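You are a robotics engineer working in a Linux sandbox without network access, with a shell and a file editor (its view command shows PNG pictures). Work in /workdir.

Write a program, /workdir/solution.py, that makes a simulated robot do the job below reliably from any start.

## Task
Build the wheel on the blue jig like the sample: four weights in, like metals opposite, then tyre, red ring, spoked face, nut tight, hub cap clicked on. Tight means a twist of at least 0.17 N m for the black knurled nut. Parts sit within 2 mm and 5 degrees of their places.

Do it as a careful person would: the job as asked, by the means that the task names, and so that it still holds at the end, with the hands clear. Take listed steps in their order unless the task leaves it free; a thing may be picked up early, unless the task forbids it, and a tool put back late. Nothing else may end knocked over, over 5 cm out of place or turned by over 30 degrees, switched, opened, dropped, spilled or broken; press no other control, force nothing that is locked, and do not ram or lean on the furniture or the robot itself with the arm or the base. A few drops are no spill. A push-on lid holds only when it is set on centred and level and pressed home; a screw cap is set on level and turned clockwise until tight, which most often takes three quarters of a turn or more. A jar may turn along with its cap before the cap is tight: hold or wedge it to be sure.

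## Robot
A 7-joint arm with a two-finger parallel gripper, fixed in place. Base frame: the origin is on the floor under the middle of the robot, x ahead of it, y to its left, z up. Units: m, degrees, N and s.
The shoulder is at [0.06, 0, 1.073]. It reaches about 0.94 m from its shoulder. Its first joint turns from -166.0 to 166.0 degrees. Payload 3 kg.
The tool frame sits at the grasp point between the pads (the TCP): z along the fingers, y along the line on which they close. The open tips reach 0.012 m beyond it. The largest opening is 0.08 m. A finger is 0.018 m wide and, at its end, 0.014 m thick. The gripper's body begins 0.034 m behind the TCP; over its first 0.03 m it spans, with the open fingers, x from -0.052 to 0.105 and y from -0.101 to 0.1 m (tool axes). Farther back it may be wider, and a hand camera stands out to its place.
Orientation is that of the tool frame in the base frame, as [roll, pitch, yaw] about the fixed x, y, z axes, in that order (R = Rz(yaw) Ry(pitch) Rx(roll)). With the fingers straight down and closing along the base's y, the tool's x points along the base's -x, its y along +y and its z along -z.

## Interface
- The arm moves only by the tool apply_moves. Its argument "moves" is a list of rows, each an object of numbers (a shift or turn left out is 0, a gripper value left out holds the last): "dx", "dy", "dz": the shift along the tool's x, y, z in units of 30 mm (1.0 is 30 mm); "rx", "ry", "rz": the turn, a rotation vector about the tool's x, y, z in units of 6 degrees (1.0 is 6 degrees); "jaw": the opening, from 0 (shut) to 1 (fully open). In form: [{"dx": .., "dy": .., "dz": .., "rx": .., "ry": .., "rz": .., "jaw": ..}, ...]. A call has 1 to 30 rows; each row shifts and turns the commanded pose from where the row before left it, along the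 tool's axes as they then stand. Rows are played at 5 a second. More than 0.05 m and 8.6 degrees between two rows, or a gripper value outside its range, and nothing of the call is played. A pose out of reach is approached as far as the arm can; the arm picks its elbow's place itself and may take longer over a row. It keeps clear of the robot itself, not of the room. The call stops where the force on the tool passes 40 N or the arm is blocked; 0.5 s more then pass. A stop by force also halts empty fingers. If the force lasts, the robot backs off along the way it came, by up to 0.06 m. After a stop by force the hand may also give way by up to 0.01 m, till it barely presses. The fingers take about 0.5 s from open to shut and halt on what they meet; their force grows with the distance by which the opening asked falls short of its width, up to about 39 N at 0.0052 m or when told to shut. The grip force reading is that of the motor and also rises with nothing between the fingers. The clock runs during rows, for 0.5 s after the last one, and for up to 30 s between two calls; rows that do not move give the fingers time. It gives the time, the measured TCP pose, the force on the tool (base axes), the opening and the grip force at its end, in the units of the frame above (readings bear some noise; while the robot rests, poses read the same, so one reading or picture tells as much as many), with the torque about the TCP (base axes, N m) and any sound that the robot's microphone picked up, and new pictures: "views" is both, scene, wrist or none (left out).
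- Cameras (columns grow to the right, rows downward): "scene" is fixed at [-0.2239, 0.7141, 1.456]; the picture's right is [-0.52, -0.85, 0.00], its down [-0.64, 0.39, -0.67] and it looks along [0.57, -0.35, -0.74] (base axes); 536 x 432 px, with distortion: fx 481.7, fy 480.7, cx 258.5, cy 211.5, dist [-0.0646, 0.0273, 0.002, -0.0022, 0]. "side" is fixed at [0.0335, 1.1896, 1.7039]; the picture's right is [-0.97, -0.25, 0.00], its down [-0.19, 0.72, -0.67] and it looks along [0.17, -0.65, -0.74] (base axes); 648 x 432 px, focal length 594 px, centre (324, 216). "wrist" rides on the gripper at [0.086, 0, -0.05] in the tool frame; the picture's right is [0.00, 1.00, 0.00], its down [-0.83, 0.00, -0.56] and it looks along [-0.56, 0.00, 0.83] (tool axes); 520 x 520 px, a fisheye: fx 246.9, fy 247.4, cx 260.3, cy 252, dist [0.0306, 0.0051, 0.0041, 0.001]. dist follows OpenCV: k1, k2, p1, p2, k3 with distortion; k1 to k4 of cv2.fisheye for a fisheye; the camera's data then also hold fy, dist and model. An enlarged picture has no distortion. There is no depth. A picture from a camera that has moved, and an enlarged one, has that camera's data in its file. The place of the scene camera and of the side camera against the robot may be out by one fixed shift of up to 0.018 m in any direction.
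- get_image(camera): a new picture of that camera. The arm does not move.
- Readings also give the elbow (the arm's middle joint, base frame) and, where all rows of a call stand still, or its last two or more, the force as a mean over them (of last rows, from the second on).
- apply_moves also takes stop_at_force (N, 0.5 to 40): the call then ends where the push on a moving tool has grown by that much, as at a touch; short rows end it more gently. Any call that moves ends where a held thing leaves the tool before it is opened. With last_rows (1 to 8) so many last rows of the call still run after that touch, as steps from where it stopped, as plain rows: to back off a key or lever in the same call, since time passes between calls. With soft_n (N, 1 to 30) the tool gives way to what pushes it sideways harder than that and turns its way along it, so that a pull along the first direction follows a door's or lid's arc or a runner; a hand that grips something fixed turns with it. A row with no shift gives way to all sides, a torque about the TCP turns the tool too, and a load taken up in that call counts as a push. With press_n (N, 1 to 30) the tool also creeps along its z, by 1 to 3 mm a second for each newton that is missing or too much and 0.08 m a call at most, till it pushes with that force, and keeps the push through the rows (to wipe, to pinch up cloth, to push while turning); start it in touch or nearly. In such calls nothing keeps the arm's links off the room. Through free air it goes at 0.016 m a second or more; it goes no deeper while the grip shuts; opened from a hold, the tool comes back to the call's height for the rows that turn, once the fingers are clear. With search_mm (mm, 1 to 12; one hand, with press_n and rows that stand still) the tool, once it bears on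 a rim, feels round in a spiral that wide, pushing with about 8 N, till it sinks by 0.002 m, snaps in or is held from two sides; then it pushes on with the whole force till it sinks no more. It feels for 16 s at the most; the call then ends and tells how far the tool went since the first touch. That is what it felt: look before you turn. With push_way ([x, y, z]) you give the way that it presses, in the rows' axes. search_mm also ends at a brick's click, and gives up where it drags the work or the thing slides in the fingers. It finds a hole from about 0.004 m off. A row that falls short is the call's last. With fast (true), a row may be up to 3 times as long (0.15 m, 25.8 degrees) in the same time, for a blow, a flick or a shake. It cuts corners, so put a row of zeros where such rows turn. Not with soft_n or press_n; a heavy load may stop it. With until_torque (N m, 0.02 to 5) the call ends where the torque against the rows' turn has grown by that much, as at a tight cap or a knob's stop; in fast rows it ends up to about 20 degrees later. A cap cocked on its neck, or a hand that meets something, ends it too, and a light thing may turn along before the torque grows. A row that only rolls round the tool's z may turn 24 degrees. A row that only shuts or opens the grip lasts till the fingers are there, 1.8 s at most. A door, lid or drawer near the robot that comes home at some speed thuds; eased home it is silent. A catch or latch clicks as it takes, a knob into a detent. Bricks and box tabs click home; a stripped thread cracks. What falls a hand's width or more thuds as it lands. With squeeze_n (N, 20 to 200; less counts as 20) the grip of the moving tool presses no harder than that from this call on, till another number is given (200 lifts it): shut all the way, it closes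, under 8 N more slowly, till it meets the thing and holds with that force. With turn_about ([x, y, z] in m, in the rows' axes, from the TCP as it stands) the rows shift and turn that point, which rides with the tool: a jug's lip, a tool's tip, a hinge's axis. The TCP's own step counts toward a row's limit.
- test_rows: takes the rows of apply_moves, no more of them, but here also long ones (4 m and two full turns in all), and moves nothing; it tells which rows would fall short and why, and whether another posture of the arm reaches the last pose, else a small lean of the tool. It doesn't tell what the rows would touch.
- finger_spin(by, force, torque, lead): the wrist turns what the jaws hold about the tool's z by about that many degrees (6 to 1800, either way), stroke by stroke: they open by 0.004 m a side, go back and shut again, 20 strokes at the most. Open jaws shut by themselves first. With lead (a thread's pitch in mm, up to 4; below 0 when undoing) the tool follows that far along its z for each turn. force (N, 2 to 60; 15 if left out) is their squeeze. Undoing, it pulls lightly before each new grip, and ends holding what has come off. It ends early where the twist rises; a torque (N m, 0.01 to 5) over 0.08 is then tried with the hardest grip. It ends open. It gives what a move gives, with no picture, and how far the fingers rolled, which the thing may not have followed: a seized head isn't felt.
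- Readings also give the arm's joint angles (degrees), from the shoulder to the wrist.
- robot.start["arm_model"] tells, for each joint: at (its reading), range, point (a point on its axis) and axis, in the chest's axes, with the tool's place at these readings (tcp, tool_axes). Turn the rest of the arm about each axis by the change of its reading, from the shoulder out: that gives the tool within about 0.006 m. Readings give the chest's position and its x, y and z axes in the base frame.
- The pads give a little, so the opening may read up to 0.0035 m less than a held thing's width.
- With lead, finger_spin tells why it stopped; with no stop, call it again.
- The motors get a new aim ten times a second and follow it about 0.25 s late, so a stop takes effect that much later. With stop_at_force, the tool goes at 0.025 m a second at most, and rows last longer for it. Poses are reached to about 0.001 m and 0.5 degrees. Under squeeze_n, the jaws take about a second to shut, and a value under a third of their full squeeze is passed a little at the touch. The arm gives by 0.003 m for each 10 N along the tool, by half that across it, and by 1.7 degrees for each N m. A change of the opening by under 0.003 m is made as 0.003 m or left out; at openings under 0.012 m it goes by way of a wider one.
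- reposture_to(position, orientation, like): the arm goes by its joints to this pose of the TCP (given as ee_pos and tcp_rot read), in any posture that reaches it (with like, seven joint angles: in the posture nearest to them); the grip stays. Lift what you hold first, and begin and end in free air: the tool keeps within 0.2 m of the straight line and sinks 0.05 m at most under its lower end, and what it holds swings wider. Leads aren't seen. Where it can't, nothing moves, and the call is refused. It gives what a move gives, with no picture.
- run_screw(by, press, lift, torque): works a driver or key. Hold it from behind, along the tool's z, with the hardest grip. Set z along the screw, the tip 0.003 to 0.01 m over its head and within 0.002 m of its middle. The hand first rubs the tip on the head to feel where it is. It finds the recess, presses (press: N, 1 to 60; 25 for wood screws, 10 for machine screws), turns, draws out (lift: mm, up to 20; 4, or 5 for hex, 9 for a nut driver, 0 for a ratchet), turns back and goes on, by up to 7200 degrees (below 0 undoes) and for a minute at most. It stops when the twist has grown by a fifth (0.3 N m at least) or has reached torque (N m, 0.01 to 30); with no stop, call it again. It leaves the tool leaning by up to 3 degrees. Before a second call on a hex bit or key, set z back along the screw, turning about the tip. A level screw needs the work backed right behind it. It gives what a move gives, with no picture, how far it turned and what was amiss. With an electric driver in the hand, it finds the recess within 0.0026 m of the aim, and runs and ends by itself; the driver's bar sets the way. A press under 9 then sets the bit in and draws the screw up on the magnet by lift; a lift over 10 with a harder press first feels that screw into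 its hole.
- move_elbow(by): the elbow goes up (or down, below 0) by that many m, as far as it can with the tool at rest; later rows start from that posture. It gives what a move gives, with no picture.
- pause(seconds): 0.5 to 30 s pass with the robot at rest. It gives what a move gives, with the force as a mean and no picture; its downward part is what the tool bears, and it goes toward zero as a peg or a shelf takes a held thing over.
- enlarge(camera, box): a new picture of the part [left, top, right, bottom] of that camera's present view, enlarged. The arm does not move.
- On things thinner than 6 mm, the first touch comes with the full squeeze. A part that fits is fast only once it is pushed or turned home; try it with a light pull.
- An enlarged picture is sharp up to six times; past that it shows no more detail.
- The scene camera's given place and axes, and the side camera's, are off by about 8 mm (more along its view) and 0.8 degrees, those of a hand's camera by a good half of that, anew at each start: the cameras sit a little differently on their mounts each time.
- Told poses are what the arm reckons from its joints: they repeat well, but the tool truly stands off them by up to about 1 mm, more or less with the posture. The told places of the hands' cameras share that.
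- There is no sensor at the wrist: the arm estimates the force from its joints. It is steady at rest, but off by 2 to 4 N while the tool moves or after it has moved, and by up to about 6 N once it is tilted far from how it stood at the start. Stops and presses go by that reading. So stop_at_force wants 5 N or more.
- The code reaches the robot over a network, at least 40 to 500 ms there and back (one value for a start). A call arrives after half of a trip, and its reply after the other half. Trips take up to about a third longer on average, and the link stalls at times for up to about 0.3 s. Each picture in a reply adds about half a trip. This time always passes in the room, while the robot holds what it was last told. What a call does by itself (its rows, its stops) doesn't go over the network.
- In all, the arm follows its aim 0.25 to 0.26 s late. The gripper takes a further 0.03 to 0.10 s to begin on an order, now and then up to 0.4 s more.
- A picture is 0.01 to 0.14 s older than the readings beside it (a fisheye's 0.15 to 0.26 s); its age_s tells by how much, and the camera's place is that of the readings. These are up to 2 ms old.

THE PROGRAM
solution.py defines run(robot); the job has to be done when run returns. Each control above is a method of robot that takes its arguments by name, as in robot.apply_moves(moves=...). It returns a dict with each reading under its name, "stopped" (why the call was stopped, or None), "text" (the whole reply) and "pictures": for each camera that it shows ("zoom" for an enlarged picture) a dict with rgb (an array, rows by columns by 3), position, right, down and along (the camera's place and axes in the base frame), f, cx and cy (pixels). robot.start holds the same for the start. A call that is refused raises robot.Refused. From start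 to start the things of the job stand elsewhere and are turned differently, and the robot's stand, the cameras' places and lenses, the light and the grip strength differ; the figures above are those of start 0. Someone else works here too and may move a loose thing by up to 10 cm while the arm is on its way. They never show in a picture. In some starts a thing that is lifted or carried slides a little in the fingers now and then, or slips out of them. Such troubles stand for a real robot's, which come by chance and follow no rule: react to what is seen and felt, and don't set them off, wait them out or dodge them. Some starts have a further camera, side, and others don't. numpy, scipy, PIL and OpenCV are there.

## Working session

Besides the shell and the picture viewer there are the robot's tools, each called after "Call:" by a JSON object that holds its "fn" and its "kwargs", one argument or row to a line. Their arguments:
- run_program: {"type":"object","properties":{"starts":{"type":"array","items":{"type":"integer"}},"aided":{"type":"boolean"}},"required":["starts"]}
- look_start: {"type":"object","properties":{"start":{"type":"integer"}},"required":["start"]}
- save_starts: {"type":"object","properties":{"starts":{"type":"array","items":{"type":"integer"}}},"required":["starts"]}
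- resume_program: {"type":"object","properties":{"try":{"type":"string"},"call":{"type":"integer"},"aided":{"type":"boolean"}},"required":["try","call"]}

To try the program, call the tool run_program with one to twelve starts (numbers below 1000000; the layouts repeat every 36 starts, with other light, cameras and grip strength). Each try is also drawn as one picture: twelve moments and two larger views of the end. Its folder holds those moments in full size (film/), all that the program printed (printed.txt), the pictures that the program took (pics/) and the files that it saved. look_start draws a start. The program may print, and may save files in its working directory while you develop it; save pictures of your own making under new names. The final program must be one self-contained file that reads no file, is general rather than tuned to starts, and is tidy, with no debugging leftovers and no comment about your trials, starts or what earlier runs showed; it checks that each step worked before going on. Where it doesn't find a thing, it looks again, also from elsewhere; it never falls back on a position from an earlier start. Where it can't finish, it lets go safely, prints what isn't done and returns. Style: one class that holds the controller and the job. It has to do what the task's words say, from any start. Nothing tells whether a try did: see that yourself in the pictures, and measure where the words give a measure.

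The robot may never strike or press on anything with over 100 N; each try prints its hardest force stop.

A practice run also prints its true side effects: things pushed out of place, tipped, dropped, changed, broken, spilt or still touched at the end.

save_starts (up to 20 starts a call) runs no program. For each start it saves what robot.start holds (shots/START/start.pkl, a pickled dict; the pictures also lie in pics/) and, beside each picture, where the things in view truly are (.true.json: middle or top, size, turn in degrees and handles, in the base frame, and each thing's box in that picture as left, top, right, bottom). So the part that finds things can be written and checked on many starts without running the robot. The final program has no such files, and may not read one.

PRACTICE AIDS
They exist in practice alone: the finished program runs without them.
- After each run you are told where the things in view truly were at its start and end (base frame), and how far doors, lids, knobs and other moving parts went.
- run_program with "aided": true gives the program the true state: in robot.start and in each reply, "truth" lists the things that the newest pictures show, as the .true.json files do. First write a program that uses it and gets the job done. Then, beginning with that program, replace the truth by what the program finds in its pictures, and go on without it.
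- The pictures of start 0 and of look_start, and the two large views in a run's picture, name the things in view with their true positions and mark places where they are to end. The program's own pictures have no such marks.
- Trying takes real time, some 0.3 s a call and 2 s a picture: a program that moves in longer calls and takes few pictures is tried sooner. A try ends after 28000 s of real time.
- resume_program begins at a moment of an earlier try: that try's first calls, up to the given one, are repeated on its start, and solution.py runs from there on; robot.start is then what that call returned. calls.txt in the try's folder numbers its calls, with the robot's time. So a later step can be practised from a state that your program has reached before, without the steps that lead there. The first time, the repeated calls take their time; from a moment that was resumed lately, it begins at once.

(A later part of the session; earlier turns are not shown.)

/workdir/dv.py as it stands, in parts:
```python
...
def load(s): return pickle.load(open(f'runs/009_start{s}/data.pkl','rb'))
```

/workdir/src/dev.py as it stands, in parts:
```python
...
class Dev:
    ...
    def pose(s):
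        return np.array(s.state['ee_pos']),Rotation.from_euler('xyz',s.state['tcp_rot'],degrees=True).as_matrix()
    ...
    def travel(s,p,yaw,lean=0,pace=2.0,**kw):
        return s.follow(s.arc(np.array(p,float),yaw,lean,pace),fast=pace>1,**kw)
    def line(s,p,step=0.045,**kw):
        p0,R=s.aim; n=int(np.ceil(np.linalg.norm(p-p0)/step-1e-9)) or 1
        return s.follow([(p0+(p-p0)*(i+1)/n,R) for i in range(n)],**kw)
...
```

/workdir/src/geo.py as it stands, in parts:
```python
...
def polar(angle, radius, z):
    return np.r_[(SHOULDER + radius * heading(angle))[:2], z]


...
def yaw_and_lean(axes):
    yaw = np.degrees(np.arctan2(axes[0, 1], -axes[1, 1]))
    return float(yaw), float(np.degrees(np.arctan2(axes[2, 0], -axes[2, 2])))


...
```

View /workdir/tmp/a.png

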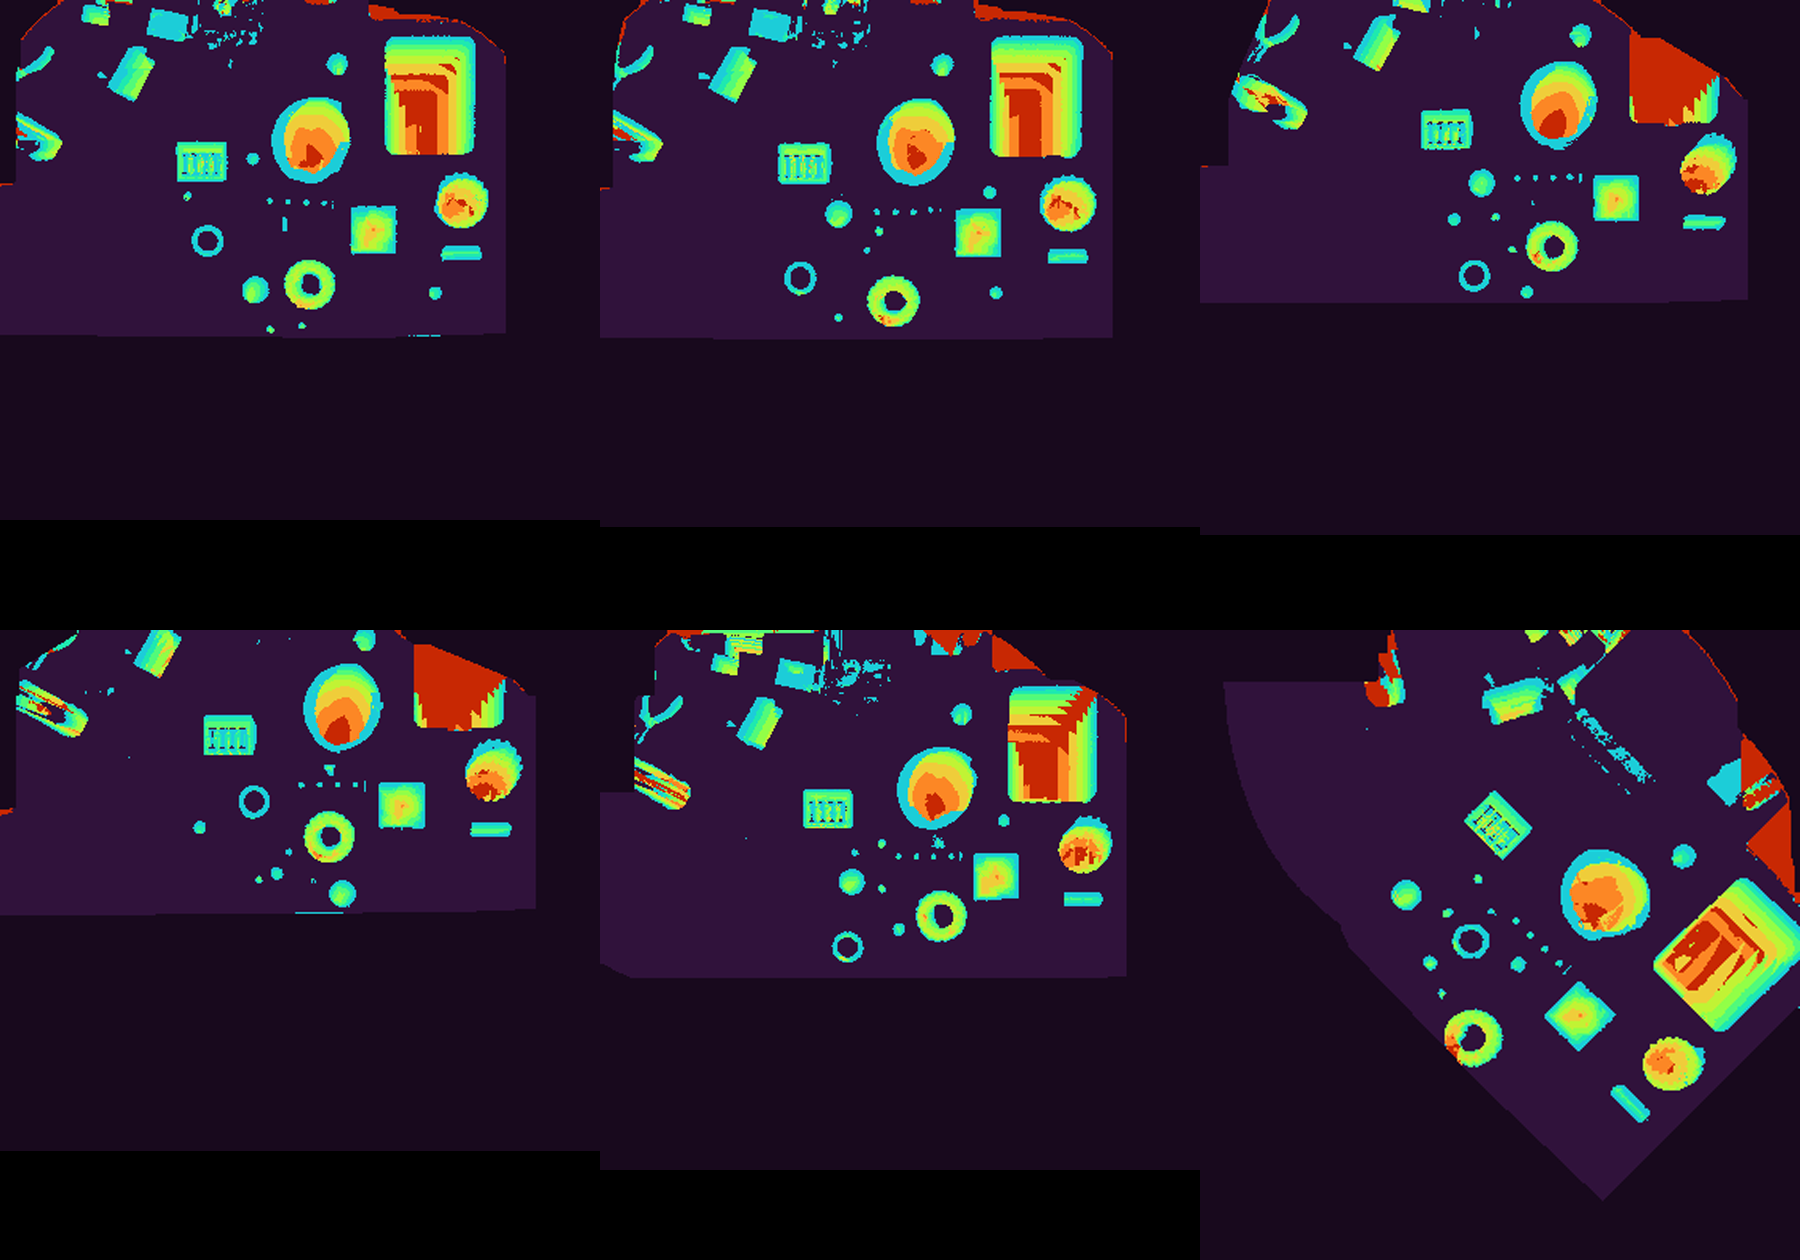

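```bash
cd /workdir && cat > src/d2.py <<'E'
def run(robot):
    a=Dev(robot); az=97; r=0.58
    for sw,leans in [(180,(48,55,62,72)),(360,(-35,-42,-50,-60))]:
        a.travel(polar(az,r,0.92),az+sw,0,jaw=0.012); 
        for le in leans:
            a.travel(polar(az,r,0.84),az+sw,le,pace=1,rest=2)
            a.line(polar(az,r,0.755),stop_at_force=6)
            print(sw,le,'touch z',round(a.state['ee_pos'][2]*1e3-750,1),'lean',round(yaw_and_lean(a.pose()[1])[1],1),a.state['ft_force'],a.state['torque'],a.state['joint angles'],(a.state['stopped'] or '')[:60])
            a.line(polar(az,r,0.84))
        a.travel(polar(az,r,0.92),az+sw,0,pace=1)
E
cat src/geo.py src/dev.py src/d2.py > solution.py; python3 - <<'E'
import pickle,glob
seen={}
import numpy as np
for s in (6,8,27,26,33,29):
    D=pickle.load(open(f'/workdir/runs/009_start{s}/data.pkl','rb')); J=D['jig']; az=np.degrees(np.arctan2(J[1],J[0]-0.06))
    for t in D['truth']:
        if 'foot_top_z' in t and t['foot_top_z'][1]>0.80:
            c=t['centre']; r=np.hypot(c[0]-0.06,c[1])-np.hypot(*t['size'][:2])/2
            seen.setdefault(t['name'],[]).append((r,np.degrees(np.arctan2(c[1],c[0]-0.06))-az,t['foot_top_z'][1]))
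for k,L in seen.items():
    L=np.array(L)
    if L[:,0].min()<1.1: print(k,len(L),'near edge r',L[:,0].min().round(2),'az',L[:,1].min().round(),L[:,1].max().round(),'top',L[:,2].max())
E
```

```text
grey rim barrel 6 near edge r 0.69 az -1.0 1.0 top 0.832
finished sample wheel 6 near edge r 0.81 az -9.0 -6.0 top 0.826
brass pinion 13 near edge r 0.9 az 21.0 30.0 top 0.877
transmitter 4 near edge r 0.71 az 43.0 55.0 top 0.942
wheel hex 3 near edge r 0.9 az 25.0 30.0 top 0.817
```

Call:
{"fn": "run_program", "kwargs": {
  "starts": [27],
  "aided": true
}}

```text
start 27: the program ran to its end; ended at 53 s after 28 calls; force stops 0; side effects: none; picture: runs/011_start27/film.png
truly, at the start (base frame, m): brass wheel weight middle [0.312, 0.684, 0.763], turned 133.0 degrees; brass wheel weight middle [0.346, 0.623, 0.763], turned -21.0 degrees; steel wheel weight middle [0.381, 0.709, 0.763], turned 151.0 degrees; steel wheel weight middle [0.458, 0.758, 0.767], turned 0.0 degrees; knobbly crawler tyre middle [0.421, 0.629, 0.768], turned 5.0 degrees; red bead ring middle [0.273, 0.574, 0.754], turned -64.0 degrees; spoked wheel face middle [0.288, 0.749, 0.754], turned 60.0 degrees; black knurled nut middle [0.235, 0.68, 0.757], turned -94.0 degrees; yellow hub cap middle [0.374, 0.542, 0.755], turned -100.0 degrees
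truly, at the end (base frame, m): brass wheel weight middle [0.312, 0.684, 0.763], turned 133.0 degrees; brass wheel weight middle [0.346, 0.623, 0.763], turned -21.0 degrees; steel wheel weight middle [0.381, 0.709, 0.763], turned 151.0 degrees; steel wheel weight middle [0.458, 0.758, 0.767], turned 0.0 degrees; knobbly crawler tyre middle [0.421, 0.629, 0.768], turned 5.0 degrees; red bead ring middle [0.273, 0.574, 0.754], turned -64.0 degrees; spoked wheel face middle [0.288, 0.749, 0.754], turned 60.0 degrees; black knurled nut middle [0.235, 0.68, 0.757], turned -94.0 degrees; yellow hub cap middle [0.374, 0.542, 0.755], turned -100.0 degrees; transmitter middle [-0.12, 0.905, 0.846], turned -31.0 degrees; fresh cell middle [0.192, 0.85, 0.759], turned 0.0 degrees; fresh cell middle [0.211, 0.85, 0.759], turned 0.0 degrees; cell tray middle [0.22, 0.85, 0.759], turned 0.0 degrees; steering servo middle [-0.245, 0.853, 0.757], turned 22.0 degrees; fresh cell middle [0.229, 0.85, 0.759], turned 0.0 degrees; fresh cell middle [0.248, 0.85, 0.759], turned 0.0 degrees
180 48 touch z 15.0 lean 48.0 [1.9, -1.2, 2.4] [0.31, 0.32, -0.07] [84.7, 66.0, 20.0, 63.2, -15.3, 101.8, 8.1] stopped in row 2: the force on the tool changed by as much a
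180 55 touch z 16.8 lean 54.7 [1.3, 0.1, 2.4] [0.35, 0.07, 0.15] [88.1, 75.1, 18.7, 46.7, -14.7, 115.1, 6.5] stopped in row 2: the force on the tool changed by as much a
180 62 touch z 69.4 lean 60.8 [1.4, 0.2, 0.4] [0.2, 0.22, 0.05] [95.2, 81.5, 6.4, 26.7, -5.3, 132.7, 1.3] 
180 72 touch z 86.3 lean 69.5 [0.9, -0.1, -0.8] [0.13, 0.03, -0.14] [96.5, 83.4, 1.9, 24.0, -1.6, 142.1, 0.5] 
360 -35 touch z 15.5 lean -35.0 [1.8, 0.4, 1.7] [-0.01, 0.14, -0.06] [81.6, 54.1, 19.9, 83.6, -15.5, 80.7, -170.7] stopped in row 2: the force on the tool changed by as much a
360 -42 touch z 27.4 lean -41.9 [0.9, -0.9, 2.0] [0.38, 0.17, -0.15] [83.0, 58.5, 19.8, 74.2, -14.5, 92.3, -171.8] stopped in row 2: the force on the tool changed by as much a
360 -50 touch z 42.2 lean -50.0 [2.5, -0.9, -0.4] [0.15, 0.34, -0.15] [84.8, 65.2, 20.4, 61.0, -14.8, 106.8, -172.0] stopped in row 2: the force on the tool changed by as much a
360 -60 touch z 60.4 lean -60.1 [2.2, 1.2, 0.3] [0.22, 0.21, -0.17] [91.9, 82.5, 18.0, 27.2, -14.9, 131.6, -175.8] stopped in row 1: the force on the tool changed by as much a
```

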